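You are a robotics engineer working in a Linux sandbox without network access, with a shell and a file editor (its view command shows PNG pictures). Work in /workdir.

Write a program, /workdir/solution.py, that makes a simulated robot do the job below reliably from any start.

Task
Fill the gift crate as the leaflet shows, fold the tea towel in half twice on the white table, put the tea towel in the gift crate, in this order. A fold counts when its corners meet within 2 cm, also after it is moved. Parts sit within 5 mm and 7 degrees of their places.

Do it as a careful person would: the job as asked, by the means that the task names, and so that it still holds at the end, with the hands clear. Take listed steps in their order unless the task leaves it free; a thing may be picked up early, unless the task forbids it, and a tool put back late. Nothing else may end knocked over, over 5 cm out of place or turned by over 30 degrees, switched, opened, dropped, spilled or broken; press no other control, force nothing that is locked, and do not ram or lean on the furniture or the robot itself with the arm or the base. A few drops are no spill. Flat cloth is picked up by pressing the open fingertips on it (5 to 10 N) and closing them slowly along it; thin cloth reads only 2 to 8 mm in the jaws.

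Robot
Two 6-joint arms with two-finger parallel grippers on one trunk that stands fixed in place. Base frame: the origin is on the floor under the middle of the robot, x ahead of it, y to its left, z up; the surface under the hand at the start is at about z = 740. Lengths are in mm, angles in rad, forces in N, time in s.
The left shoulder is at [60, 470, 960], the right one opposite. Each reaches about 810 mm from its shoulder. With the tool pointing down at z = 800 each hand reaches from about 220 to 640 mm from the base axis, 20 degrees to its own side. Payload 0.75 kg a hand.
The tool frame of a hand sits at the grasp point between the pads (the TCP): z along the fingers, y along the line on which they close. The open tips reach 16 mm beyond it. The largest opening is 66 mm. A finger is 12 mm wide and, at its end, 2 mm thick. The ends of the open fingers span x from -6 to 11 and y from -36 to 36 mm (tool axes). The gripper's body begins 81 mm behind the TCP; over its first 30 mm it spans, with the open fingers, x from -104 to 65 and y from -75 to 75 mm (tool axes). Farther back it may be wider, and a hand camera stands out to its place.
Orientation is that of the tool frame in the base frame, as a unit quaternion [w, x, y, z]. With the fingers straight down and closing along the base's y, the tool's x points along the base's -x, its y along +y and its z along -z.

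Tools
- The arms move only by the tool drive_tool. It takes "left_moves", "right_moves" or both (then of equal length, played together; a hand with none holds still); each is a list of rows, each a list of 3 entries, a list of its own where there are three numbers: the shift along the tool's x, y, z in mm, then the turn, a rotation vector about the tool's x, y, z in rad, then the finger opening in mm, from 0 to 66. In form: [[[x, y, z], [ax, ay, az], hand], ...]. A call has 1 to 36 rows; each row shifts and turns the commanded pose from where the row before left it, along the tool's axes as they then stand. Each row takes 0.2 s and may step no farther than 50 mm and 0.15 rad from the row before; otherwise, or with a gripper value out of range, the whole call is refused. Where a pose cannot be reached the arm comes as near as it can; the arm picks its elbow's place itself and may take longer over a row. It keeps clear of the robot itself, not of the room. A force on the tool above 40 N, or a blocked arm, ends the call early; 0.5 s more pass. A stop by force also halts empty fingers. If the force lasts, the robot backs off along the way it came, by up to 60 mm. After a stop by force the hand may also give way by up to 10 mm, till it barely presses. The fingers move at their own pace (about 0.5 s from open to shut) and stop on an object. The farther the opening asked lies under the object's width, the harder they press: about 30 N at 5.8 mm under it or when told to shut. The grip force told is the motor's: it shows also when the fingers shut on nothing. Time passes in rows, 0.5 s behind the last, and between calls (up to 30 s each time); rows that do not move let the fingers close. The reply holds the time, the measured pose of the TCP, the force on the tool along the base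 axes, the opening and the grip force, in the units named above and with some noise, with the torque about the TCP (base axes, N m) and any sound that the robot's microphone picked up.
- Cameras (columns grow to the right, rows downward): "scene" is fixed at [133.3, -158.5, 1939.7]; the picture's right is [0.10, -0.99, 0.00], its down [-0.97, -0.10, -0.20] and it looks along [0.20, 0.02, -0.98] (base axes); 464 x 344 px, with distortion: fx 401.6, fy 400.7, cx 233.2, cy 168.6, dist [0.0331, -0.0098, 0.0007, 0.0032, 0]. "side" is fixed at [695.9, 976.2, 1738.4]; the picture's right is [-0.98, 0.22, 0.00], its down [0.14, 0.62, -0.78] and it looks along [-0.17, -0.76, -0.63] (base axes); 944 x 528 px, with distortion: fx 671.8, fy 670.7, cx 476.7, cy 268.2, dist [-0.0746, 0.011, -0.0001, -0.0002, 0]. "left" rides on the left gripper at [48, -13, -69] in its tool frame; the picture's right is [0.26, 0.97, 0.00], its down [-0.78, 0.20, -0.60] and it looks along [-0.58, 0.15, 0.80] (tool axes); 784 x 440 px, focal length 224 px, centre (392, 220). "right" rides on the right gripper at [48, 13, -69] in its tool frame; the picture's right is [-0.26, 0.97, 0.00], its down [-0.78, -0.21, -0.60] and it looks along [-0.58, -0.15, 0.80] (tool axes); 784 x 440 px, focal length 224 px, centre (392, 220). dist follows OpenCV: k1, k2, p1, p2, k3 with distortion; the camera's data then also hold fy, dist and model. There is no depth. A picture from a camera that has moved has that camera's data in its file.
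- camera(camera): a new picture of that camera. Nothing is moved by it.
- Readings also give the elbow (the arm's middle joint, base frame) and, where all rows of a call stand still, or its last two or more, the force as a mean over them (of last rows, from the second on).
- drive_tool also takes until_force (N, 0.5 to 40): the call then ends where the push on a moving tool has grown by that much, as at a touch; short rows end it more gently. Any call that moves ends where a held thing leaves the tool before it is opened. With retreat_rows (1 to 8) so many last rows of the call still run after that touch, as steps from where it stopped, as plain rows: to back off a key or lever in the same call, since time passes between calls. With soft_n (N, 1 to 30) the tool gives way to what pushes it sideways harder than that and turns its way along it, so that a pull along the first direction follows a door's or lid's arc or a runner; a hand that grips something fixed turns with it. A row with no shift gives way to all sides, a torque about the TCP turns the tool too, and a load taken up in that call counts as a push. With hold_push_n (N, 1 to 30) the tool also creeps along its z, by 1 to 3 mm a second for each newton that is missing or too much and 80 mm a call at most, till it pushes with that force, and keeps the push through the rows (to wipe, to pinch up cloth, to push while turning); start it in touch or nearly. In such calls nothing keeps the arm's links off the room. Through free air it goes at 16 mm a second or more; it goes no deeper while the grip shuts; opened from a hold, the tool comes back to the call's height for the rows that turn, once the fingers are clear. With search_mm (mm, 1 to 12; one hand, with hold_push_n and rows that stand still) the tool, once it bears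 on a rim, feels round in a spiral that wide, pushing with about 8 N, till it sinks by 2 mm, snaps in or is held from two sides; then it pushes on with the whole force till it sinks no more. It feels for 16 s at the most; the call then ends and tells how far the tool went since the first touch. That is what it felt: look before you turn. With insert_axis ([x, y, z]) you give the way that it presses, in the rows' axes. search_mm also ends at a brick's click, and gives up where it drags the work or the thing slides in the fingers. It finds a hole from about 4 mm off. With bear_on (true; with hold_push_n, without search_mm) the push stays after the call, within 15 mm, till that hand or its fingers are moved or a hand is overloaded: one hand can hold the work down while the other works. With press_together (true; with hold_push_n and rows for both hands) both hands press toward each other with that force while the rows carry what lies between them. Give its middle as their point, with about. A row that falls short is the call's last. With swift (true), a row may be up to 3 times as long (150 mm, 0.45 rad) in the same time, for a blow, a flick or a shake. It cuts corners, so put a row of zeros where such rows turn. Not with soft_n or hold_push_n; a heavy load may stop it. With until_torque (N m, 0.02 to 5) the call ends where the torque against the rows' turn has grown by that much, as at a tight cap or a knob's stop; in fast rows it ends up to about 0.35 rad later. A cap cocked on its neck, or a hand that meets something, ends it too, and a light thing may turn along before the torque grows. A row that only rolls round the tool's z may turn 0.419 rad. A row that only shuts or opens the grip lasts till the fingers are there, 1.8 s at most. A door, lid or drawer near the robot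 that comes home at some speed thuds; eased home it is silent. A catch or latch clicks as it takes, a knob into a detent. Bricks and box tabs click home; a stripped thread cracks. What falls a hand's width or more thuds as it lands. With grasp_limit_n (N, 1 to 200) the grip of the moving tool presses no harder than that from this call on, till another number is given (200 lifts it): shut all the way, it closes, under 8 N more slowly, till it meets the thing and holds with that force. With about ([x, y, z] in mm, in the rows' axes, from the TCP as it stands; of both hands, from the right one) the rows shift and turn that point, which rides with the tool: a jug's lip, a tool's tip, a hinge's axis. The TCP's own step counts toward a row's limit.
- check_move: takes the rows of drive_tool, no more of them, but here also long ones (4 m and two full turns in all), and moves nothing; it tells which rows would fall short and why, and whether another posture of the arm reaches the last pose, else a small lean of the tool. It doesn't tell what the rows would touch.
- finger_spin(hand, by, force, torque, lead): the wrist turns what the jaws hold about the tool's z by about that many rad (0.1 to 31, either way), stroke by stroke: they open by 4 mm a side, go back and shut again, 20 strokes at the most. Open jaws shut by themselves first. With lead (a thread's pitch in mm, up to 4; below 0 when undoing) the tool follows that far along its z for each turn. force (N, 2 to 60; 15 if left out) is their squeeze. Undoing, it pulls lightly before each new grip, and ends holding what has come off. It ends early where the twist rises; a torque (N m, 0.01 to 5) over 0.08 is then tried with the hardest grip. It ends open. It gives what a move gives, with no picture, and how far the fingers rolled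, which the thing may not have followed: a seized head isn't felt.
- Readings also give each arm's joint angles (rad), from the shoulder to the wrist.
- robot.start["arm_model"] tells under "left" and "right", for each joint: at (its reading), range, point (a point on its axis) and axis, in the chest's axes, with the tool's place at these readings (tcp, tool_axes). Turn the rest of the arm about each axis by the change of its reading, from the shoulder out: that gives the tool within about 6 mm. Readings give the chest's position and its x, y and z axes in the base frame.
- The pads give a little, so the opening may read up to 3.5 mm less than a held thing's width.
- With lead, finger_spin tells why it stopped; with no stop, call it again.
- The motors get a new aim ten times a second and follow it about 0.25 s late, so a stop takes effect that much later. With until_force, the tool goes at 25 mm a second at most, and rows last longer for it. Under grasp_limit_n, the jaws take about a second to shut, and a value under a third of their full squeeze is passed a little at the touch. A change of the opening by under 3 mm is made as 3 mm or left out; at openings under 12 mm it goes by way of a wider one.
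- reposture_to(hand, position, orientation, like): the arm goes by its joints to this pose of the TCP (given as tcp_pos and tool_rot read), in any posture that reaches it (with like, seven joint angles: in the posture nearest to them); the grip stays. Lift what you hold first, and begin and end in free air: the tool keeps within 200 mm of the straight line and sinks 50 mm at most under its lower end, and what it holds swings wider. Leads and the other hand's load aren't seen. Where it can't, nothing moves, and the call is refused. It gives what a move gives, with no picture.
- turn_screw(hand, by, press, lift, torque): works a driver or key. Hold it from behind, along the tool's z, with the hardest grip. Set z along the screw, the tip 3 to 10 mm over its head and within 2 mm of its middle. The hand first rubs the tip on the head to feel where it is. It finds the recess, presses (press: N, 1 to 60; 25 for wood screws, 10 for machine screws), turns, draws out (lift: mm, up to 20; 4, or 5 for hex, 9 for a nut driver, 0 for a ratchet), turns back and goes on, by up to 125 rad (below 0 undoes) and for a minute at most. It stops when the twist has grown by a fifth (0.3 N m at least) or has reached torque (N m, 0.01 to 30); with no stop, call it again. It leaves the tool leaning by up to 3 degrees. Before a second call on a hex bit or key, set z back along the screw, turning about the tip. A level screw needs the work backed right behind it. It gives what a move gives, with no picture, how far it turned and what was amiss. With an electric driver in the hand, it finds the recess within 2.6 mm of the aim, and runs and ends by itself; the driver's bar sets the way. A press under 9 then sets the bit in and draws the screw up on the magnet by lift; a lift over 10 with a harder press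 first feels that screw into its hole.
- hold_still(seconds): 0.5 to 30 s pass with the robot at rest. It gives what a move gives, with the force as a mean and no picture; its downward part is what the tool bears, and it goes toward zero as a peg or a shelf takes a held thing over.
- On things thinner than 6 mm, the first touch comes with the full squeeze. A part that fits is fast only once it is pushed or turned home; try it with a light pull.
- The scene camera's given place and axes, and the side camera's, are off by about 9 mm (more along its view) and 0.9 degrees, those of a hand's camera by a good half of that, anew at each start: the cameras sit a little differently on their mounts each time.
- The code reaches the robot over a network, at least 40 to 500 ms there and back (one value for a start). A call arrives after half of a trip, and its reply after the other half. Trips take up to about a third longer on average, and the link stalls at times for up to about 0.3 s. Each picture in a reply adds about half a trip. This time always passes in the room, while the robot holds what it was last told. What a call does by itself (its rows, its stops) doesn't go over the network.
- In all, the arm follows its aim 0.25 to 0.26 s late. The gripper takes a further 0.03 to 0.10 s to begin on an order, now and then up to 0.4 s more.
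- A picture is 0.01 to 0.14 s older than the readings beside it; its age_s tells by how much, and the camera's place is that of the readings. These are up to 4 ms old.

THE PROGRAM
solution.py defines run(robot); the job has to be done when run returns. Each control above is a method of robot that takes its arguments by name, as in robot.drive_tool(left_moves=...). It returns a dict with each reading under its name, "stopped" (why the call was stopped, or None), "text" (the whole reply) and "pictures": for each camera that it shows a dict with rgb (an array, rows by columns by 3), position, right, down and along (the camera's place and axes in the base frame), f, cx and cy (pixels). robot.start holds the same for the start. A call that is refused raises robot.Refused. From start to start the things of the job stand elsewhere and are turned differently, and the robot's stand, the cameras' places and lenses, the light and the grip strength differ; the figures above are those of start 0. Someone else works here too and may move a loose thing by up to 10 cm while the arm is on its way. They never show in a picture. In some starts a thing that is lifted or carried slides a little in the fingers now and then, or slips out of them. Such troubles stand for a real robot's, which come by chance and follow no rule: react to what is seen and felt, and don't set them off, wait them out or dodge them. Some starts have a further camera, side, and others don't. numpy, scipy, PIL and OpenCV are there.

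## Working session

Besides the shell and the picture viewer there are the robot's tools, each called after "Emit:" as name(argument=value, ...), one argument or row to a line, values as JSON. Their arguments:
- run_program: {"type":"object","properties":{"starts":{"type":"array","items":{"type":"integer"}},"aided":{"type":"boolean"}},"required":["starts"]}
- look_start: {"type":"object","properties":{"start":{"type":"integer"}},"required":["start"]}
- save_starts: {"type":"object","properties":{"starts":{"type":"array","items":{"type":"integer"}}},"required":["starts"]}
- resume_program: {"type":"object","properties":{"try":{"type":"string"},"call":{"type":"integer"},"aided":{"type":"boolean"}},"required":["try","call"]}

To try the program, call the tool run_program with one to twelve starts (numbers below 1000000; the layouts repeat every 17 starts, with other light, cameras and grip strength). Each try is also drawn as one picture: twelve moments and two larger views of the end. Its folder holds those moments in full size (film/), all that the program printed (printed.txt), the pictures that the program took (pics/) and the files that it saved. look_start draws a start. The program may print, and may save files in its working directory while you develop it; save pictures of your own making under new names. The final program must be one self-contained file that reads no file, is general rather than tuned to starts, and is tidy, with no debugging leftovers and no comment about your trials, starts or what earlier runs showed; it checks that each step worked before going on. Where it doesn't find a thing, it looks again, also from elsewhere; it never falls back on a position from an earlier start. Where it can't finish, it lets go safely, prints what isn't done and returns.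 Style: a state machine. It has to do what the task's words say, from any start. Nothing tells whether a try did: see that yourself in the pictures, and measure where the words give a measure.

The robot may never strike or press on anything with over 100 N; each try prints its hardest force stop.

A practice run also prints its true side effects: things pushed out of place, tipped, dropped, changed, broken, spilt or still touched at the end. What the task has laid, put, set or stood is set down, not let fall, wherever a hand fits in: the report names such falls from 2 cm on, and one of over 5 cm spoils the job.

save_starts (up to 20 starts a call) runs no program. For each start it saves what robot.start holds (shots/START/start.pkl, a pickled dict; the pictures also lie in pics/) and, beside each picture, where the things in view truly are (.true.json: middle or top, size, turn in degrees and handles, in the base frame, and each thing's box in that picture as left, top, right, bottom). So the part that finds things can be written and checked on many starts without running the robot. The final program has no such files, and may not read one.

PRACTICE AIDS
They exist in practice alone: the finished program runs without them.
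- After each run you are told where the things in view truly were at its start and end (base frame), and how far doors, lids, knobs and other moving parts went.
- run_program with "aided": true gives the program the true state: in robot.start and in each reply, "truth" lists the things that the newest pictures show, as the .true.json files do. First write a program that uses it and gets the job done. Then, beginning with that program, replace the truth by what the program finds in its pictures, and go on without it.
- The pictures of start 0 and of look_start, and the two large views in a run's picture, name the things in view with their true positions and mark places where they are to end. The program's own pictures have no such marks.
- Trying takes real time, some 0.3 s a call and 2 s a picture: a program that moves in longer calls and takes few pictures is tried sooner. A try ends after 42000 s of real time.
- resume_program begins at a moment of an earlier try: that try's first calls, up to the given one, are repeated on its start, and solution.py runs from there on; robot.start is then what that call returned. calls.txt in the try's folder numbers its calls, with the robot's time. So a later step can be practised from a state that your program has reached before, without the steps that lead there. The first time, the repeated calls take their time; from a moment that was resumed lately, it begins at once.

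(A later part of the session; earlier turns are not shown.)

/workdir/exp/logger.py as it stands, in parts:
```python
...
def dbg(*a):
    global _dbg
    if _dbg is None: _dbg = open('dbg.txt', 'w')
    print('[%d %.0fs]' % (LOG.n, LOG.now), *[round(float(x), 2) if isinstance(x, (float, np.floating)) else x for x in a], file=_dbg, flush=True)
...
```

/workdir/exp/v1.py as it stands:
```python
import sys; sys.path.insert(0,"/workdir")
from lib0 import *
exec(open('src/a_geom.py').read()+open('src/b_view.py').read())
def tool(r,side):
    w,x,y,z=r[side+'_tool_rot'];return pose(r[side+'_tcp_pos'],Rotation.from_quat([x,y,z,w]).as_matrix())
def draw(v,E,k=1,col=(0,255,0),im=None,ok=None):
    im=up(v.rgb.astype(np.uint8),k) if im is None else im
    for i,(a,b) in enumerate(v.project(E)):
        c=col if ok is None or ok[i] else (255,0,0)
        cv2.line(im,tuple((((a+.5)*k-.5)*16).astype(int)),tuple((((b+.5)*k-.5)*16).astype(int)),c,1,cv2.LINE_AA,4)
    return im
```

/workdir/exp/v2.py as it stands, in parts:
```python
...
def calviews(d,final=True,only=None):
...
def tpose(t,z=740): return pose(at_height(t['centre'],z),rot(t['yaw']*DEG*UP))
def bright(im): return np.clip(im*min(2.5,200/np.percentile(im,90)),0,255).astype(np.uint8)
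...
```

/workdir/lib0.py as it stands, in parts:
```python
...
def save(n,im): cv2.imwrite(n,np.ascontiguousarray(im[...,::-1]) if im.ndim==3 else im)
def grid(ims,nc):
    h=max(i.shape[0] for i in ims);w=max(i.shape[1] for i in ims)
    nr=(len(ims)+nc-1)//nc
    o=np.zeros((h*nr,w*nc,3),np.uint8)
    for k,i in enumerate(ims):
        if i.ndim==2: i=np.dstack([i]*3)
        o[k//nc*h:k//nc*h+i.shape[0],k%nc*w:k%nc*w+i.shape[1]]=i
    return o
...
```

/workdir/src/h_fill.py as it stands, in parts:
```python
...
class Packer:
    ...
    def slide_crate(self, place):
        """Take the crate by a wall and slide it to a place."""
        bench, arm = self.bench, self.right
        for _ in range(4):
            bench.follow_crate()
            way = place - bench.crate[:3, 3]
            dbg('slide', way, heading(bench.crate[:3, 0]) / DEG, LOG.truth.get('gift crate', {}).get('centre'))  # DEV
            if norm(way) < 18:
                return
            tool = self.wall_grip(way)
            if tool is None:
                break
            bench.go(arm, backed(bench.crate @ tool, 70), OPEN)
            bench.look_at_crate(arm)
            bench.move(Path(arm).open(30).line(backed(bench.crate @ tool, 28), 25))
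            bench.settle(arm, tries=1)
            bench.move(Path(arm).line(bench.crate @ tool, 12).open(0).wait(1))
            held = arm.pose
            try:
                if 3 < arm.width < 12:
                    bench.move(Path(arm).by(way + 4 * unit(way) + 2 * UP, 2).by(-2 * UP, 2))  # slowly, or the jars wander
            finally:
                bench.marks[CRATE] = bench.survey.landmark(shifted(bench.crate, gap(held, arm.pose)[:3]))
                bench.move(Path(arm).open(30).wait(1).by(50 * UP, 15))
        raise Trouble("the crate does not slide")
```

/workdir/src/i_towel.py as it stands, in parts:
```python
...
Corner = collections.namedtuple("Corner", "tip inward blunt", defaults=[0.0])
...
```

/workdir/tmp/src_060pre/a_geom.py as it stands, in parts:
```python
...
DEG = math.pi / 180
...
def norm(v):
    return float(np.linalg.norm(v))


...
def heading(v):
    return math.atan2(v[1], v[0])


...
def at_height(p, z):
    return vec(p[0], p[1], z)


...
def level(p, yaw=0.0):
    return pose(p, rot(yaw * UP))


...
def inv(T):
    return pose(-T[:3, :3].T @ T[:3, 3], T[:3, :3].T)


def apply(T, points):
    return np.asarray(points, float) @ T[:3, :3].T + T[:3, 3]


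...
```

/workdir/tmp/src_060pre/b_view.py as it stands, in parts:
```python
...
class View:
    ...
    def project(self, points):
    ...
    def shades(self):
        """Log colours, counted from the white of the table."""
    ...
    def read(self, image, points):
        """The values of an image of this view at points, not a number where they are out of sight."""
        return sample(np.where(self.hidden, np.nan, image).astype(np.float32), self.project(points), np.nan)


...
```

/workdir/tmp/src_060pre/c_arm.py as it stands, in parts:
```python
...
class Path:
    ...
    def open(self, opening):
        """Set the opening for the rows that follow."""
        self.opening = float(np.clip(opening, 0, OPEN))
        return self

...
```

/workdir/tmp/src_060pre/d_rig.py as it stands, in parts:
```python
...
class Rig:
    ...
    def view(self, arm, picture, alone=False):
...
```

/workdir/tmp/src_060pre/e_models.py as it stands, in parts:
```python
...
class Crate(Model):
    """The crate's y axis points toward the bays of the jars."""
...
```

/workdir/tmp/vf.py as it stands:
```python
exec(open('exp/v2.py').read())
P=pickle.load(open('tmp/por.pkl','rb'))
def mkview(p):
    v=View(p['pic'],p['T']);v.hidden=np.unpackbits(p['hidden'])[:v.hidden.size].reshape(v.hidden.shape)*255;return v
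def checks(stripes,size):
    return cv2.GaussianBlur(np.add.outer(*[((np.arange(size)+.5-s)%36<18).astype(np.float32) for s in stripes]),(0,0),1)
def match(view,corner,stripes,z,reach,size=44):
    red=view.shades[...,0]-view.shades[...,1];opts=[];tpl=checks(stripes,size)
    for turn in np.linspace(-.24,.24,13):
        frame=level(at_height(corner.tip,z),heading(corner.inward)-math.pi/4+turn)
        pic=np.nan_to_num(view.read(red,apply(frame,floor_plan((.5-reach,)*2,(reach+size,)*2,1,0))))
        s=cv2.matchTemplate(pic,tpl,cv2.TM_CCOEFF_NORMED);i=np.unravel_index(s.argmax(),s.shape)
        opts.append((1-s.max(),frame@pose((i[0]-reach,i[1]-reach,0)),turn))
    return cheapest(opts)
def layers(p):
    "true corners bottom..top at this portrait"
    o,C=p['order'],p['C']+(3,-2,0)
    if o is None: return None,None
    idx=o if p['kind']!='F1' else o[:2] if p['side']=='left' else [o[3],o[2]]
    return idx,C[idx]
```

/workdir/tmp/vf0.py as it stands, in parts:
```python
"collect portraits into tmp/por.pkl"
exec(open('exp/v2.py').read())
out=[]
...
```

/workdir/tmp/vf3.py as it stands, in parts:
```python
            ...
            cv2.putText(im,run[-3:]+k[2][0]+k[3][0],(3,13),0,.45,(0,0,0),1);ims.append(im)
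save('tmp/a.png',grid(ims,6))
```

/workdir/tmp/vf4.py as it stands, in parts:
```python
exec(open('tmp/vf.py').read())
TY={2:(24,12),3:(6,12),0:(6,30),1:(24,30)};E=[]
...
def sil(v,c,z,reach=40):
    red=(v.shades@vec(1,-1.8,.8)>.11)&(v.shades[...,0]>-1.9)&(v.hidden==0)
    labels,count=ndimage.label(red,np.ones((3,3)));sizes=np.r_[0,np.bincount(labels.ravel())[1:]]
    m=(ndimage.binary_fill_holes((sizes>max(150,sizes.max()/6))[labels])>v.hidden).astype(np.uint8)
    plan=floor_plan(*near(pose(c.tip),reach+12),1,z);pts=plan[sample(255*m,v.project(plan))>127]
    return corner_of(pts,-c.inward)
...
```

```bash
cd /workdir; python3 - <<'E'
s=open('tmp/vf.py').read()
s=s.replace("red=view.shades[...,0]-view.shades[...,1]","red=1-np.exp(view.shades[...,1]-view.shades[...,0])").replace("(reach+size,)*2,1,0))))","(reach+size,)*2,1,0))),nan=.35)")
open('tmp/vf.py','w').write(s)
E
python3 tmp/vf4.py 230 | awk '$1>13 || /^[lr]/'
cat > tmp/vf5.py <<'E'
__name__='x';exec(open('tmp/vf4.py').read())
kind,h=sys.argv[1],int(sys.argv[2]);E=[]
for p in P:
    if p['kind']!=kind or p['h']!=h or p['order'] is None: continue
    idx,C=layers(p);v=mkview(p);c=Corner(p['tip'],p['inward']);z=752 if kind=='F2' else 758
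    S=sil(v,c,z-4);S=S._replace(inward=c.inward if kind=='F2' else S.inward)
    F=level(c.tip if kind=='F2' else S.tip,heading(S.inward)-math.pi/4);L=lambda q:apply(inv(F),q)[...,:2].round().astype(int)
    d,T,turn=match(v,Corner(S.tip+10*S.inward,S.inward),TY[idx[3]],z,18)
    E.append((np.linalg.norm(C[:,None]-C,axis=-1).max(),p['run'][1:3]+p['run'][-3:],'d%.2f'%d,'est',L(T[:3,3]),'sil',L(S.tip),round(S.blunt),'true',*[(*L(q).tolist(),round(q[2]-740)) for q in C],round(turn/DEG)))
for e in sorted(E,key=lambda e:e[0]): print(round(e[0]),*e[1:])
E
python3 tmp/vf5.py F2 230; python3 tmp/vf5.py crate 230
```

```text
14 51152 656 r d 0.07 0.08 0.12 est [13.  8.] true [-3. 13.] 2 sil [ 12. -39.] 4 turn -9
14 54172 392 l d 0.21 0.10 0.17 est [ -4. -10.] true [  3. -14.] -1 sil [-4. -9.] 3 turn 2
14 54173 491 r d 0.10 0.08 0.13 est [ 0. 12.] true [-1. 14.] 3 sil [ 2. -3.] 4 turn 2
14 51156 883 r d 0.11 0.16 0.17 est [1. 3.] true [-2. 14.] -3 sil [  1. -12.] 5 turn -9
15 51159 1244 r d 0.12 0.11 0.13 est [ 0. -2.] true [10. -8.] 8 sil [-5. -5.] 7 turn -2
17 51160 924 l d 0.15 0.09 0.15 est [ 1. 16.] true [  5. -16.] -4 sil [  1. -21.] 5 turn -2
18 54181 451 r d 0.08 0.21 0.14 est [ 9. -9.] true [16. -7.] 5 sil [-4. -5.] 4 turn -14
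18 51154 689 l d 0.13 0.26 1.30 est [  2. -16.] true [ 3. 18.] -3 sil [2. 1.] 5 turn 0
20 60199 406 r d 0.10 0.08 0.11 est [12. -5.] true [ 12. -16.] -1 sil [  6. -24.] 14 turn -9
22 60193 478 l d 0.07 0.22 0.47 est [-1. 18.] true [-3. 21.] -5 sil [ -6. -10.] 3 turn 11
23 51157 884 r d 0.08 0.09 0.14 est [ 11. -12.] true [  7. -20.] -9 sil [ 10. -18.] 9 turn -2
23 60202 507 l d 0.14 0.13 0.22 est [-9. 17.] true [ 0. 23.] 2 sil [ -7. -16.] 6 turn 7
25 51151 1140 r d 0.11 0.09 0.18 est [1. 9.] true [ 7. 10.] 21 sil [  2. -32.] 7 turn 0
27 51151 745 l d 0.15 0.24 0.57 est [11. 18.] true [ 7. 26.] 2 sil [  4. -39.] 9 turn 2
31 51153 778 r d 0.14 0.08 0.13 est [11. 18.] true [ 17. -24.] -11 sil [ 18. -21.] 11 turn -2
36 51151 750 r d 0.10 0.07 0.11 est [-11.  17.] true [ 28. -23.] 3 sil [-34.  10.] 20 turn -5
l 37 [-3.   -0.46  0.    1.  ] [3.18 4.37 1.77 2.97]
r 35 [-1.55  0.89  1.    1.  ] [2.49 4.5  2.29 1.75]
11 60220 d0.14 est [-3  3] sil [-2 -5] 7 true (1, 1, 3) (2, -1, 4) (-5, 0, 10) (-3, 5, 12) -5
14 60196 d0.08 est [ 0 -1] sil [-1 -2] 4 true (0, 3, 2) (7, 11, 3) (2, 10, 9) (1, 1, 11) 2
16 60197 d0.08 est [ -3 -27] sil [ -5 -31] 7 true (2, -33, 2) (7, -35, 3) (9, -34, 5) (-5, -27, 9) 5
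18 60187 d0.15 est [  0 -52] sil [  0 -53] 2 true (-1, -42, 1) (1, -43, 3) (0, -45, 8) (2, -51, 16) 9
19 60191 d0.16 est [ 4 -3] sil [  4 -10] 6 true (4, 3, 2) (-3, 6, 3) (10, -8, 1) (2, -1, 16) 0
21 51154 d0.26 est [-18   2] sil [-24  -1] 4 true (-12, 10, 1) (-7, 1, 3) (-28, 3, 4) (-16, 6, 18) -5
25 60201 d0.11 est [-11 -11] sil [ -2 -31] 11 true (-1, -25, 1) (-3, -27, 5) (-5, -20, 10) (-15, -10, 15) -7
25 51159 d0.16 est [-3 25] sil [-20  -2] 9 true (-8, 6, 1) (-9, 9, 3) (-25, 4, 1) (-4, -1, 15) 11
27 51156 d0.24 est [-17   4] sil [-30   5] 8 true (-11, 19, 2) (-14, 8, 2) (-36, 9, 1) (-17, 3, 5) 2
27 51150 d0.19 est [-36  23] sil [-35  16] 9 true (-19, 10, 1) (-24, 12, 1) (-42, 16, 6) (-31, 24, 21) -14
27 51152 d0.20 est [-5  2] sil [-28  -4] 6 true (-2, 7, 1) (-1, -1, 3) (-28, 3, 1) (-6, 7, 14) 2
27 51153 d0.48 est [-22   9] sil [-18  -3] 10 true (-1, 4, 1) (-4, 7, 2) (-20, 7, 8) (4, 5, 21) -14
27 51154 d0.23 est [-16   0] sil [-20  -1] 12 true (-8, 6, 1) (-5, 3, 2) (-27, 11, 15) (-21, 4, 6) -2
28 60194 d0.06 est [ 26 -24] sil [  3 -43] 9 true (-7, -26, 1) (-5, -35, 2) (-7, -36, 4) (-4, -15, 22) 0
28 51150 d0.18 est [-19   5] sil [-22  -5] 6 true (0, 8, 1) (2, -2, 2) (-27, -1, 1) (-22, 11, 6) -2
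30 51152 d0.37 est [11  6] sil [-17 -11] 5 true (-1, 16, 1) (-3, 7, 2) (-18, -4, 16) (-8, 1, 15) -11
30 51155 d0.28 est [-24   0] sil [-25   0] 9 true (0, 1, 7) (-1, 14, 3) (-26, 14, 14) (-23, 3, 16) 7
31 51161 d0.20 est [-28   2] sil [-29  -1] 7 true (0, 1, 1) (-2, 0, 2) (-30, -3, 6) (-24, 0, 11) 2
34 51160 d0.25 est [ 2 26] sil [-26   8] 10 true (-12, 20, 3) (-8, 1, 1) (-38, 16, 1) (-24, 24, 4) -14
34 51157 d0.21 est [-22  17] sil [-23   1] 3 true (4, 2, 1) (-5, 1, 4) (-26, 5, 11) (-17, 28, 8) -2
35 51157 d0.50 est [-22   9] sil [-28  -2] 8 true (-1, 7, 1) (-4, 4, 3) (-35, 0, 1) (-12, 3, 19) -14
36 51155 d0.19 est [-18  25] sil [-20   5] 6 true (-15, 3, 1) (-13, 3, 3) (-21, 10, 12) (4, 23, 25) -14
37 51151 d0.31 est [-10  29] sil [-30   2] 7 true (-10, 5, 1) (-11, 7, 3) (-37, 6, 1) (-12, 14, 27) 7
37 51161 d0.41 est [-2 30] sil [-19   2] 2 true (4, 1, 1) (0, 5, 2) (-20, -2, 1) (8, 4, 25) 14
38 51159 d0.23 est [-25  -1] sil [-27  -6] 7 true (1, 8, 1) (-4, 2, 2) (-35, -4, 1) (-28, 2, 6) 2
42 51160 d0.16 est [-42  15] sil [-54  11] 8 true (-43, 25, 2) (-38, 3, 1) (-73, 26, 1) (-51, 20, 14) -5
42 51153 d0.15 est [12 22] sil [-13   3] 3 true (6, 4, 1) (4, 8, 3) (-11, 9, 10) (-15, 33, 23) 2
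44 60193 d0.33 est [11 25] sil [-9 -4] 9 true (-10, -5, 4) (-16, 28, 4) (12, -6, 3) (-6, 2, 6) 14
49 60202 d0.12 est [ 14 -25] sil [  3 -42] 26 true (-2, -37, 1) (-7, -30, 5) (33, -57, 8) (23, -57, 10) 14
51 51156 d0.34 est [-2 31] sil [-15   4] 22 true (-12, 13, 2) (-12, 6, 4) (-40, 35, 1) (-6, 14, 32) 14
218 51151 d0.29 est [-19  28] sil [-21   7] 5 true (-24, 20, 22) (-15, 44, 18) (-17, 16, 32) (161, 135, 1) -2
12 60197 d0.07 est [1 5] sil [0 0] 7 true (8, -1, 7) (7, 3, 9) (8, 2, 11) (-1, 5, 11) 0
14 60187 d0.09 est [1 2] sil [0 0] 2 true (6, 3, 7) (3, 13, 9) (2, 11, 16) (5, 5, 20) 0
16 60201 d0.08 est [4 3] sil [0 0] 5 true (0, 3, 7) (-3, 5, 13) (-4, 5, 15) (-2, 6, 23) -2
18 60220 d0.10 est [7 3] sil [0 0] 9 true (17, 2, 9) (15, 3, 10) (2, 5, 18) (11, 3, 15) -5
19 60191 d0.12 est [5 3] sil [0 0] 7 true (3, 11, 8) (-5, 19, 9) (4, 7, 9) (4, 7, 21) -5
22 51154 d0.09 est [1 9] sil [0 0] 5 true (15, 8, 8) (19, 3, 11) (-1, 5, 10) (0, 13, 17) -5
24 60196 d0.09 est [ 0 16] sil [0 0] 5 true (4, 11, 7) (-1, 2, 11) (-5, 26, 12) (-2, 14, 14) -7
26 51152 d0.67 est [18 19] sil [0 0] 3 true (60, 9, 7) (56, 9, 9) (34, 4, 9) (50, 20, 20) -5
27 51159 d0.13 est [16 -2] sil [0 0] 10 true (17, 5, 7) (15, 12, 8) (-1, 5, 7) (18, 5, 27) 5
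30 51150 d0.11 est [4 1] sil [0 0] 9 true (20, 5, 7) (22, 2, 8) (-8, 4, 7) (0, 5, 15) 0
30 60194 d0.69 est [-4  6] sil [0 0] 2 true (54, 64, 34) (52, 41, 20) (52, 34, 26) (57, 35, 27) -14
34 51161 d0.24 est [17  1] sil [0 0] 9 true (21, 1, 7) (19, 5, 8) (-1, 2, 7) (24, 1, 30) -2
35 51155 d0.57 est [27 13] sil [0 0] 6 true (60, 3, 10) (63, -5, 20) (40, 20, 24) (44, 6, 29) -14
37 51160 d0.21 est [19 -1] sil [0 0] 9 true (12, 26, 7) (31, 21, 8) (-3, 8, 7) (19, 4, 7) 5
38 51151 d0.42 est [27 16] sil [0 0] 12 true (58, 12, 7) (59, 11, 9) (47, 2, 7) (64, 26, 30) -9
38 51157 d0.16 est [ 4 18] sil [0 0] 3 true (32, 3, 7) (23, 4, 10) (-3, 6, 17) (6, 30, 12) -5
40 60193 d0.27 est [ 8 18] sil [0 0] 13 true (2, 10, 16) (-6, 48, 8) (17, 24, 12) (3, 27, 11) -14
41 51153 d0.08 est [28 20] sil [0 0] 9 true (28, 0, 7) (24, 4, 11) (5, 5, 12) (5, 29, 25) -11
44 51156 d0.17 est [24  2] sil [0 0] 11 true (6, 11, 8) (5, 6, 9) (-1, 30, 45) (6, 7, 37) -14
55 60202 d0.65 est [22 11] sil [0 0] 1 true (48, 61, 11) (51, 58, 15) (56, 15, 18) (57, 8, 18) -14
```

```bash
cd /workdir; sed -n '/^class Belief/,/^def joined/p' src/e_models.py; sed -n 139,178p src/a_geom.py; awk '/place dipper/,/MAKE_ROOM/' runs/060_start191/dbg.txt | cut -c1-170 | head -50
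```

```text
class Belief:
    """A pose, with the spread of its error in the frame `pivot`."""

    def __init__(self, T, shift, turn, pivot=None):
        self.pose, self.pivot = T, pose(T[:3, 3]) if pivot is None else pivot
        self.root = np.diag(np.r_[np.ones(3) * shift, np.ones(3) * turn])


class Model(Solid):
    """A thing that is known by its outline. Its frame lies in the middle of its foot.

    `tones` tells for each part how it stands out from what is behind it (None: only when it lies).
    """

    def __init__(self, colour, parts, tones, members=None):
        super().__init__(*parts)
        self.colour, self.tones, self.members = colour, tones, members or [self]
        self.shown = [i for i, tone in enumerate(tones) if tone is not None]
        self.middle = self.high * UP / 2
        # On its side, with its top to the right, in a level frame under its middle.
        self.lying = pose(self.high[1] * UP, rot(math.pi / 2 * EX)) @ pose(-self.high[2] / 2 * UP)

    def alike(self, A, B):
        """Whether two poses put the thing in about the same place, with its top the same way."""
        return norm(apply(A, self.middle) - apply(B, self.middle)) < 20 and A[:3, 2] @ B[:3, 2] > 0.9

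    def outline(self, view, T):
        """Edges that should show with the thing at T, and their tones."""
        edges, tones, shown = [], [], self.shown if T[2, 2] > 0.7 else range(len(self.parts))
        length = max(3.5, 7 * norm(T[:3, 3] - view.eye) / view.focal[0])
        for i in shown:
            rim = np.concatenate([pieces(a, b, length) for a, b in self.silhouette(i, apply(inv(T), view.eye))])
            rest = view.cover([apply(T, self.parts[j]) for j in shown if j != i])
            edges.append(rim[sample(rest, view.project(apply(T, rim.mean(1)))) == 0])
            tones += [self.tones[i] if i in self.shown else ANY] * len(edges[-1])
        return np.concatenate(edges), np.reshape(tones, (-1, 3))

    def fit(self, view, guess, shift, turn, pivot=None):
        return self.refit(view, Belief(guess, shift, turn, pivot))

    def refit(self, view, belief, crate=None):
        """Fit the pose in all six ways. The result can serve as the belief for a further view.

        At the `crate`, its walls hide some edges, and what lies behind the others may be light or dark.
        """
        edges, tones = self.outline(view, belief.pose)
        if crate is not None:
            seen = ~behind_boxes(apply(inv(crate), view.eye), apply(inv(crate) @ belief.pose, edges.mean(1)), CRATE.boxes)
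            edges, tones = edges[seen], tones[seen] if self.colour in LID_TONES else ANY
        pivot, root = belief.pivot, belief.root
        inside = inv(pivot) @ belief.pose
        fit = EdgeFit(view, lambda u: apply(pivot @ twist(root @ u) @ inside, edges), tones, np.ones(6))
        fit.root = np.linalg.cholesky(root @ np.linalg.inv(np.eye(6) + fit.info / 6) @ root.T + np.diag(DRIFT ** 2))
        fit.x, fit.info = root @ fit.x, np.linalg.inv(root).T @ fit.info @ np.linalg.inv(root)
        fit.pose, fit.pivot, fit.size = pivot @ twist(fit.x) @ inside, pivot, (self.high - self.low).max()
        fit.model = self
        fit.merit = fit.score * min(1, 0.3 + self.filled(view, fit.pose)) if fit.share else 0.0
        return fit

    def filled(self, view, T):
        """How much of the thing's place in the picture has its colour."""
        if self.colour is None:
            return 1.0
        plain = [apply(T, part) for part, tone in zip(self.parts, self.tones) if tone is None and T[2, 2] < 0.7]
        inside = view.cover([apply(T, self.parts[i]) for i in self.shown]) > view.hidden | view.cover(plain)
        return float(view.likeness(self.colour, inside).sum() / (inside.sum() + 3))


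def sweep(view, image, probes, low, high, yaws, count, cell=4.0):
    """Level poses in an area at which the image is higher at each probe's first point than at its second."""
    border = math.ceil(np.hypot(probes[..., 0], probes[..., 1]).max() / cell) + 1
    layers = {z: view.read(image, floor_plan(vec(*low) - border * cell, vec(*high) + border * cell, cell, TABLE + z))
              for z in np.unique(probes[..., 2])}

    def around(point):
        i, j = np.round(point[:2] / cell).astype(int)
        return layers[point[2]][border + i:i - border, border + j:j - border]
    scores = np.array([sum(np.fmax(np.minimum(around(a) - around(b), 1), 0)
                           for a, b in np.dstack([apply(level((0, 0, 0), yaw), probes)[..., :2], probes[..., 2]]))
                       for yaw in yaws])
    peaks = np.argwhere((scores == ndimage.maximum_filter(scores, 9)) & (scores > 0.2 * len(probes)))
    found = []
    for k, i, j in peaks[np.argsort(-scores[tuple(peaks.T)])][:300]:
        T = level((low[0] + i * cell, low[1] + j * cell, TABLE), yaws[k])
        if len(found) < count and all(norm(gap(T, other) * (1, 1, 1, 60, 60, 60)) > 20 for other in found):
            found.append(T)
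    return found


def rectangle(lo, hi, z):
    """The four sides of a level rectangle, anticlockwise."""
    c = [(lo[0], lo[1], z), (hi[0], lo[1], z), (hi[0], hi[1], z), (lo[0], hi[1], z)]
    return list(zip(c, c[1:] + c[:1]))


class Crate(Model):
    """The crate's y axis points toward the bays of the jars."""

    OUTER, INNER, RIM, FLOOR, SLOT, SOCKET_TOP = 133.0, 125.0, 40.0, 6.0, 68.0, 34.0
    SOCKETS = {"spoon": (-108, 86.5), "dipper": (-108, 115.5)}
    BAYS = {"red": (-67.75, 98.6), "purple": (-13.25, 98.6), "yellow": (41.25, 98.6), "green": (96.2, 98.6)}

    def __init__(self):
        o, i = self.OUTER, self.INNER
        self.edges, self.edge_tones = np.zeros((0, 2, 3)), np.zeros((0, 3))
        self.lines(rectangle((-o, -o), (o, o), self.RIM), 22, ANY)
        self.lines(rectangle((-o, -o), (o, o), 1), 44, ANY)
        self.lines(rectangle((-i, -i), (i, i), self.RIM), 21, DARKER)
        self.walls = len(self.edges)
        self.boxes = [((-o, -o, 0), (o, -i, self.RIM)), ((-o, i, 0), (o, o, self.RIM)),
                      ((-o, -o, 0), (-i, o, self.RIM)), ((i, -o, 0), (o, o, self.RIM))]
        for x in -95 + 54.5 * np.arange(4):
            self.boxes.append(((x - 1.6, 75, 0), (x + 1.6, i, 28)))
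            self.lines(rectangle(*self.boxes[-1], 28)[1::2], 17, LIGHTER)
        for x, y in itertools.product((-i, i - 7), (self.SLOT - 8.5, self.SLOT + 3.5)):
            self.boxes.append(((x, y, 0), (x + 7, y + 5, 38)))
            self.lines(rectangle(*self.boxes[-1], 38), 10, LIGHTER)
        for place in self.SOCKETS.values():
            self.lines(arc(at_height(place, self.SOCKET_TOP), 9, 10), 9, LIGHTER)
            self.lines(arc(at_height(place, self.SOCKET_TOP - 1), 4.1, 6), 9, DARKER)
        super().__init__("wood", [box(*corners) for corners in self.boxes], [ANY] * 4)

    def lines(self, lines, length, tone):
        edges = np.concatenate([pieces(a, b, length) for a, b in lines])
        self.edges = np.concatenate([self.edges, edges])
        self.edge_tones = np.vstack([self.edge_tones, np.tile(tone, (len(edges), 1))])

    def outline(self, view, T):
        seen = ~behind_boxes(apply(inv(T), view.eye), self.edges.mean(1), self.boxes)
        return self.edges[seen], self.edge_tones[seen]


BROWNER = 0.6 * DARKER + 0.6 * WARMER
LID_TONES = {"red": vec(0.9, -0.9, -0.2), "purple": vec(-0.2, -0.9, 0.9),
             "yellow": vec(0.3, 0.7, -1.0), "green": vec(-1.2, 1.2, -0.2)}
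SHAFT = cylinder(3.5, 0, 75, 12)

CRATE = Crate()
JARS = {colour: Model(colour, [cylinder(21.5, 44, 57, 32), cylinder(22.5, 0, 44)], [tone, None])
        for colour, tone in LID_TONES.items()}
DIVIDER = Model("wood", [box((-124, -3, 0), (124, 3, 42))], [BROWNER])
BLOCK = Model("wood", [box((-45, -22, 0), (45, 22, 18))], [BROWNER])
SPOON = Model(None, [SHAFT, ellipsoid((10.2, 2, 16.2), 88)], [DARKER, ANY])
DIPPER = Model("cream", [SHAFT, cylinder(9.5, 75, 97)], [ANY] * 2)
HOLDER = Model("wood", [box((-45, -18, 0), (45, 18, 12))] + [cylinder(9, 12, 40) + x * EX for x in (-28, 28)],
               [WARMER] * 3)


def printed(*corners):
    """A patch on the leaflet, its corners given to the right of its middle and up from its foot."""
    return [up * unit((0.51, 0, 1)) + vec(depth, -right, 0) for right, up in corners for depth in (0, 0.5)]


# The leaflet with its stand, and the lower row of its pictures, which no shelf hides.
LEAFLET = Model("wood", [[(x, y, z) for x, z in ((-2, 0), (134, 268), (195, 0)) for y in (-212, 212)],
                         printed((83, 14), (185, 14), (185, 118), (83, 118)),
                         printed((-62, 28), (38, 12), (62, 95), (-38, 108)),
                         printed((-183, 22), (-103, 8), (-88, 70), (-163, 82))], [None] + [BROWNER] * 3)


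def joined(*members):
class Solid:
    """Convex parts, each given by its corners."""

    def __init__(self, *parts):
        self.parts = [np.asarray(part, float) for part in parts]
        self.planes, self.ridges, self.flanks = [], [], []
        for part in self.parts:
            hull = ConvexHull(part)
            bends = [(i, j, k) for (i, k), j in np.ndenumerate(hull.neighbors)
                     if i < j and hull.equations[i, :3] @ hull.equations[j, :3] < 0.9999]
            self.planes.append(np.unique(hull.equations.round(4), axis=0))
            self.ridges.append(np.array([part[np.delete(hull.simplices[i], k)] for i, _, k in bends]))
            self.flanks.append(np.array([hull.equations[[i, j]] for i, j, _ in bends]))
        points = np.vstack(self.parts + [pieces(a, b, max(9, norm(b - a) / 30))[:, 0] for a, b in np.concatenate(self.ridges)])
        self.points = points[np.unique((points / 4).round(), axis=0, return_index=True)[1]]
        self.low, self.high = points.min(0), points.max(0)

    def silhouette(self, index, eye):
        """The edges that bound a part as seen from the eye, each with the part on its left."""
        facing = self.flanks[index] @ np.r_[eye, 1] > 0
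        edges = self.ridges[index][facing[:, 0] != facing[:, 1]]
        side = np.cross(edges[:, 0] - eye, edges[:, 1] - eye) @ (self.parts[index].mean(0) - eye)
        return np.where(side[:, None, None] < 0, edges, edges[:, ::-1])

    def distance(self, points, far):
        """How near some points come, up to `far`; below zero where they are inside."""
        points = points[((points > self.low - abs(far)) & (points < self.high + abs(far))).all(1)]
        if not len(points):
            return far
        return min(far, *((planes[:, :3] @ points.T + planes[:, 3:]).max(0).min() for planes in self.planes))


def clearance(solid, T, others, far=30.0):
    """The gap between a solid at T and other solids with their poses, up to `far`."""
    for other, place in others:
        relative = inv(place) @ T
        points = apply(relative, solid.points)
        if (points.min(0) < other.high + abs(far)).all() and (points.max(0) > other.low - abs(far)).all():
            far = solid.distance(apply(inv(relative), other.points), other.distance(points, far))
    return far
[262 369s] place dipper 0.95
[262 369s]   route right [160, 7, 9, 9]
[265 375s]   crate left 66 0.6 [ 0.3  1.3  0.1 -0.2  0.  -0. ]
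[266 375s]   crate right 16 0.86 [ 0.8  0.9 -0.8 -0.  -0.1 -0. ]
[266 375s]   load left dipper 17.6 17 0.95 [ 0.4 -0.1 -0.4  0.1 -0.1 -0.1] err [ 0.5 -0.5  0.4 -0.   0.2  1. ] [-0.3 -0.6  0.4]
[266 375s]   load right dipper 17.6 37 0.69 [-0.7  0.2  1.  -0.5  1.5  0.2] err [ 0.7  0.  -0.4 -0.   1.6  1. ] [ 0.2 -0.8 -0.4]
[267 377s]    off [-0.4  0.5  0.7  0.   0.3 -0. ]
[268 377s]   crate left 60 0.64 [ 0.4  0.9 -0.2 -0.1  0.  -0. ]
[269 377s]   crate right 13 0.73 [ 0.4  0.7 -0.8  0.1 -0.2  0.1]
[269 377s]   load left dipper 17.6 15 0.7 [ 0.1  0.2  2.  -0.3  1.1  0.1] err [ 0.3  0.2 -1.8 -0.   1.4  1. ] [ 0.4 -0.5 -1.8]
[269 377s]   load right dipper 17.6 36 0.61 [-2.3 -0.1  0.6 -0.   1.9  0. ] err [ 1.2 -0.2 -1.7 -0.   3.3  1. ] [-0.2 -1.3 -1.7]
[270 379s]    off [ 0.3 -0.2  1.4  0.1  0.1  0.1]
[271 380s]    off [-0.4  0.5  0.1  0.2 -0.  -0. ]
[272 381s]   sink 0 0 [-0.1 -0.3 26.2 -0.5 -0.1 -0.1] [-0.8  0.   4.6]
[273 383s]   sink 0 0 [ 2.9  0.6 24.8  0.1 -0.8  0.3] [-0.7 -0.5 13.8]
[274 384s]   sink 0 0 [ 3.1  0.4 23.6  0.1 -0.9  0.2] [-1.4  0.  13.9]
[275 385s]    off [-1.3 -0.4 -0.2  0.2  0.2  0.3]
[277 388s]   sink 2.7 0 [ 3.8  0.5 22.1  0.  -0.5  0.2] [-0.5 -0.4 13.3]
[278 389s]   sink 2.7 0 [ 4.   0.8 20.6 -0.  -0.6  0.4] [-0.6 -0.2 13.8]
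[279 391s]    off [ 0.6  1.2 -0.3  0.2  0.3 -0.2]
[281 394s]   sink 2.7 180 [ 1.  -1.8  7.9 -0.2 -0.5  0.2] [-0.6 -0.3  8.1]
[282 395s]   sink 2.7 180 [-1.2 -1.2 -3.4 -0.3  0.7  0.1] [ 0.  -0.7  3.1]
[284 398s] == CHECK_PART
[285 398s]   crate left 60 0.63 [ 0.7  1.9 -0.5 -0.2 -0.  -0.2]
[286 398s]   crate right 30 0.82 [ 0.9  1.1 -0.7 -0.1 -0.2 -0. ]
[287 403s] verify dipper left 27 0.56 [-0.5  7.6 -7.1  1.1  0.6  0.3] true [ -7.8   6.7  -0.5 -87.    7. ]
[287 403s] verify dipper right 22 0.59 [-3.5  4.9 -3.7  2.9  0.9  0.5] true [ -7.8   6.7  -0.5 -87.    7. ]
[289 404s]   crate right 32 0.91 [ 1.1  0.5 -0.5  0.1 -0.  -0.1]
[291 407s]   crate right 49 0.61 [ 0.8  1.2 -0.2  0.1 -0.1 -0. ]
[291 407s] verify dipper right 14 0.63 [ 0.2  1.1 -1.8 -2.3 -3.  -0.1] true [ -7.8   6.7  -0.5 -87.    7. ]
[291 407s] verify dipper right 1 0.0 [ 0.2  1.1 -1.8 -2.3 -3.  -0.1] true [ -7.8   6.7  -0.5 -87.    7. ]
[291 407s] == NEXT_PART
[291 407s] == MAKE_ROOM
```

```bash
cd /workdir; grep -h "load left" runs/054_start170/dbg.txt runs/054_start185/dbg.txt runs/060_start193/dbg.txt | grep -v divider | cut -c1-50; ls runs/060_start191/im | awk -F_ '$1>270 && $1<292' | xargs
```

```text
[189 223s]   load left spoon 5.4 24 0.86 [-1.7  1.
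[191 226s]   load left spoon 5.8 22 0.77 [ 1.7  1.
[205 243s]   load left spoon 3.1 8 0.92 [ 2.1  0.7
[210 246s]   load left spoon 3.1 6 0.97 [ 1.2  0.4
[233 273s]   load left dipper 5.4 24 0.86 [-0.   1
[235 275s]   load left dipper 5.4 24 0.88 [ 1.5  1
[249 292s]   load left dipper 17.7 10 0.92 [ 0.3 -
[253 294s]   load left dipper 17.7 4 0.0 [0. 0. 0.
[121 162s]   load left purple jar 43.7 24 0.84 [ 1
[223 288s]   load left spoon 5.8 32 0.69 [-2.6  0.
[226 297s]   load left spoon 5.8 28 0.66 [3.1 0.1 
[241 314s]   load left spoon 3.0 15 0.75 [-1.   0.
[246 317s]   load left spoon 3.0 11 0.83 [-0.1  0.
[276 356s]   load left dipper 5.4 32 0.81 [-2.3  0
[279 365s]   load left dipper 5.4 29 0.79 [ 2.1 -0
[294 385s]   load left dipper 17.4 13 0.72 [ 0.3 -
[299 389s]   load left dipper 17.4 4 0.0 [0. 0. 0.
[364 476s]   load left dipper 17.8 15 0.47 [ 0.5  
[369 480s]   load left dipper 17.8 4 0.0 [ 1.1  0.
[111 132s]   load left purple jar 43.9 27 0.77 [-2
[247 282s]   load left spoon 2.9 40 0.96 [ 2.1  2.
[249 288s]   load left spoon 2.9 42 0.98 [ 1.5  1.
[264 309s]   load left spoon 5.5 6 0.68 [ 2.4 -0.4
[269 312s]   load left spoon 5.5 5 0.27 [-0.3  0.1
[310 358s]   load left dipper 5.5 28 0.69 [-0.8  1
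[312 361s]   load left dipper 5.5 25 0.88 [-0.5  1
[327 378s]   load left dipper 17.6 25 0.82 [-0.1 -
[331 380s]   load left dipper 17.6 14 0.8 [-0.1 -0
285_left.png 286_right.png 289_right.png 291_right.png
```

```bash
cd /workdir; cat > tmp/lv.py <<'E'
exec(open('exp/v2.py').read())
ims=[]
for a in sys.argv[1:]:
    run,n,name=a.split(':');run=glob.glob('runs/'+run.replace('_','_start'))[0].split('/')[1];V=calviews(run,final=False,only=[int(n)]);v=V[int(n)]
    t=v.truth['gift crate'];C=tpose(t);p=apply(C,at_height(Crate.SOCKETS[name],60));u=v.project(p).round().astype(int)
    im=bright(v.rgb);im[(cv2.morphologyEx(v.hidden,cv2.MORPH_GRADIENT,np.ones((2,2)))>0)]=(0,255,0)
    im=cv2.getRectSubPix(im,(130,130),tuple(map(float,u)));im=cv2.resize(im[::-1,::-1],None,fx=2.4,fy=2.4,interpolation=cv2.INTER_CUBIC)
    cv2.putText(im,'%s %d'%(a,norm(p-v.eye)),(3,13),0,.45,(255,255,0),1);ims.append(im)
save('tmp/a.png',grid(ims,4))
E
python3 tmp/lv.py 054_170:209:spoon 054_170:252:dipper 054_185:298:dipper 060_193:268:spoon
```

```text
(no output)
```

View /workdir/tmp/a.png

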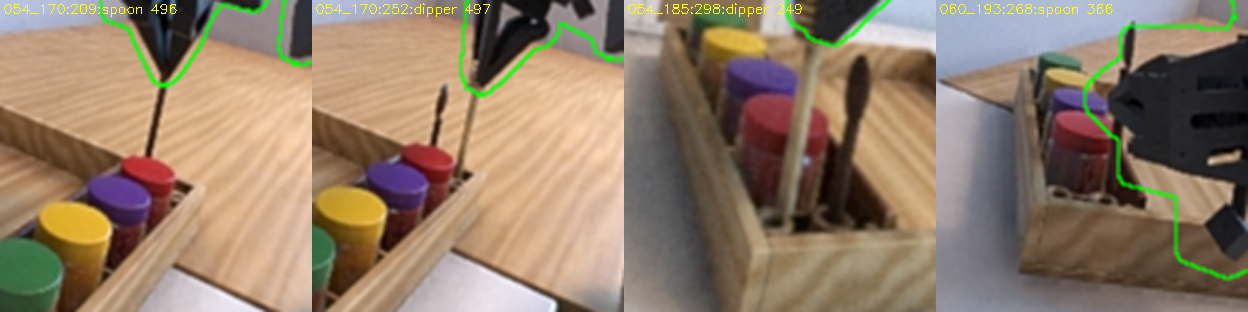

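```bash
cd /workdir; cat > tmp/ck.py <<'E'
import glob,re,sys,numpy as np,collections
S=collections.defaultdict(list)
for f in sorted(sum([glob.glob('runs/%s*/dbg.txt'%a) for a in sys.argv[1:]],[])):
    t=open(f).read()
    for blk in re.findall(r'== CHECK_PART\n((?:(?!.*== ).*\n)*)',t):
        L=re.findall(r'\[(\d+) .*verify (\w+)(?: jar)? (\w+) (\d+) ([\d.]+) \[(.*?)\] true \[(.*?)\]',blk)
        if not L: continue
        g=collections.OrderedDict()
        for l in L: g.setdefault(l[0],[]).append(l)
        tr=np.array(L[0][6].split(),float);nm=L[0][1];kind=nm if nm in('spoon','dipper','divider') else 'jar'
        row=[]
        for k,ls in g.items():
            n=sum(int(l[3]) for l in ls);m=sum(int(l[3])*float(l[4]) for l in ls)/max(n,1);off=np.array(ls[-1][5].split(),float)
            row.append((n,round(m,2),round(float(np.hypot(*off[:2])),1),float(off[2]),round(float(np.hypot(*off[3:5])),1)))
        bad=np.hypot(*tr[:2])>4 or abs(tr[2])>4 or tr[4]>5
        S[kind].append((row,bad))
        if bad or (len(row)>1 and kind!='jar'): print(f[5:8]+f[-11:-8],nm,'BAD' if bad else 'ok',tr,row,'NOT SEATED' in blk)
for k,v in S.items():
    a=np.array([r[0] for r,b in v if not b]);print(k,len(v),'n',np.percentile(a[:,0],[0,5,25,50]),'m',np.percentile(a[:,1],[0,5,25,50]),'off',np.percentile(a[:,2],[50,90,100]),'second',sum(len(r)>1 for r,b in v))
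E
python3 tmp/ck.py 051 054 060
```

```text
051150 dipper BAD [-0.9 -8.4 -0.5 78.   9. ] [(35, 0.69, 0.7, -4.4, 1.8)] False
051151 dipper BAD [ -1.7  -9.   -0.5 -33.    7. ] [(23, 0.72, 2.6, -2.7, 1.0)] False
051155 dipper ok [ -0.1  -1.2   0.5 -11.    3. ] [(38, 0.58, 2.4, -2.5, 2.3), (49, 0.72, 3.5, -0.5, 4.8)] False
051156 yellow BAD [  2.5   3.7  -0.5 -22.    0. ] [(4, 0.0, 0.0, 0.0, 0.0), (31, 0.85, 5.1, 0.3, 0.2), (31, 0.84, 6.4, 0.8, 0.1)] True
051158 divider BAD [ 0.4 -6.7  0.   3.   0. ] [(119, 0.42, 7.1, 0.1, 0.8), (114, 0.73, 6.5, 0.1, 0.2), (105, 0.37, 1.8, -4.6, 1.3)] True
051159 yellow BAD [-3.8 -1.5 -0.5 20.   0. ] [(29, 0.84, 0.7, -0.6, 0.8)] False
051159 green BAD [ -4.1  -1.9  -0.5 -52.    0. ] [(29, 0.93, 1.0, -1.1, 0.5)] False
051159 spoon ok [-1.3 -0.2  0.1 -1.   1. ] [(8, 0.35, 0.9, 0.0, 0.2), (24, 0.89, 2.6, 2.5, 0.4)] False
051160 dipper ok [ -0.5  -1.2   0.5 -32.    4. ] [(27, 0.79, 3.0, -7.2, 1.8), (25, 0.72, 3.4, 0.7, 10.2), (38, 0.78, 1.8, -1.1, 4.3)] False
054170 dipper ok [ -1.    0.6   0.5 -35.    3. ] [(20, 0.48, 2.5, -2.4, 0.6), (28, 0.65, 4.6, -1.4, 1.3)] False
054173 yellow BAD [  2.6   4.7  -0.5 -20.    0. ] [(5, 0.55, 0.9, -1.0, 0.0), (31, 0.79, 4.8, 0.5, 0.4), (31, 0.78, 5.6, 0.7, 0.1)] True
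054174 dipper BAD [-13.    2.  -16.5  36.   52. ] [(51, 0.25, 7.1, 4.5, 6.3), (18, 0.32, 8.1, 4.1, 3.9), (8, 0.66, 0.5, -0.0, 1.1)] True
054175 yellow BAD [ 3.5  2.3 -0.5 32.   0. ] [(4, 0.0, 0.0, 0.0, 0.0), (28, 0.86, 4.3, 2.1, 0.1), (24, 0.87, 5.6, 2.1, 0.1)] True
054185 dipper BAD [ -0.5 -11.1   0.5 -30.    4. ] [(27, 0.38, 3.5, 7.4, 1.5), (11, 0.85, 3.1, -4.0, 1.4), (29, 0.78, 8.4, -2.1, 3.1)] True
054186 dipper ok [ -1.   -2.4   0.5 -54.    4. ] [(37, 0.66, 2.1, 1.8, 7.7), (33, 0.84, 2.4, 0.3, 3.2)] False
060187 dipper ok [  1.    0.5   0.5 -33.    0. ] [(23, 0.54, 0.5, -3.6, 0.4), (28, 0.64, 3.4, -1.2, 1.5)] False
060191 dipper BAD [ -7.8   6.7  -0.5 -87.    7. ] [(49, 0.57, 6.0, -3.7, 3.0), (15, 0.59, 1.1, -1.8, 3.8)] False
060193 spoon ok [0.9 1.4 0.1 3.  3. ] [(28, 0.82, 8.4, -2.2, 1.7), (24, 0.91, 0.6, 0.1, 2.7)] False
060194 dipper ok [  0.6  -2.1   0.5 -32.    4. ] [(22, 0.75, 0.7, -5.5, 2.6), (25, 0.83, 3.4, 0.4, 10.8), (38, 0.81, 2.4, -0.5, 4.3)] False
060196 yellow BAD [ -0.5   4.7  -0.5 -47.    0. ] [(4, 0.0, 0.0, 0.0, 0.0), (25, 0.91, 5.8, 0.0, 0.2), (37, 0.88, 6.0, 1.2, 0.4)] True
060196 dipper ok [  1.5  -1.4   0.5 -61.    3. ] [(32, 0.5, 12.0, -7.3, 1.9), (21, 0.64, 2.0, -0.3, 3.4)] False
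060200 dipper ok [ -0.   -1.6   0.5 -61.    4. ] [(35, 0.65, 3.3, -4.4, 6.4), (47, 0.68, 5.8, -0.7, 5.9)] False
divider 36 n [ 92.   93.7 106.5 115. ] m [0.62  0.697 0.75  0.78 ] off [1.1  1.76 3.6 ] second 1
jar 146 n [ 0.    3.9  14.75 27.  ] m [0.     0.     0.7475 0.84  ] off [1.4  2.51 4.8 ] second 41
spoon 35 n [ 8.  20.7 26.  43. ] m [0.35  0.677 0.76  0.81 ] off [1.4 3.4 8.4] second 2
dipper 36 n [20.  22.5 28.5 34. ] m [0.48  0.52  0.665 0.71 ] off [ 2.   4.1 12. ] second 11
```

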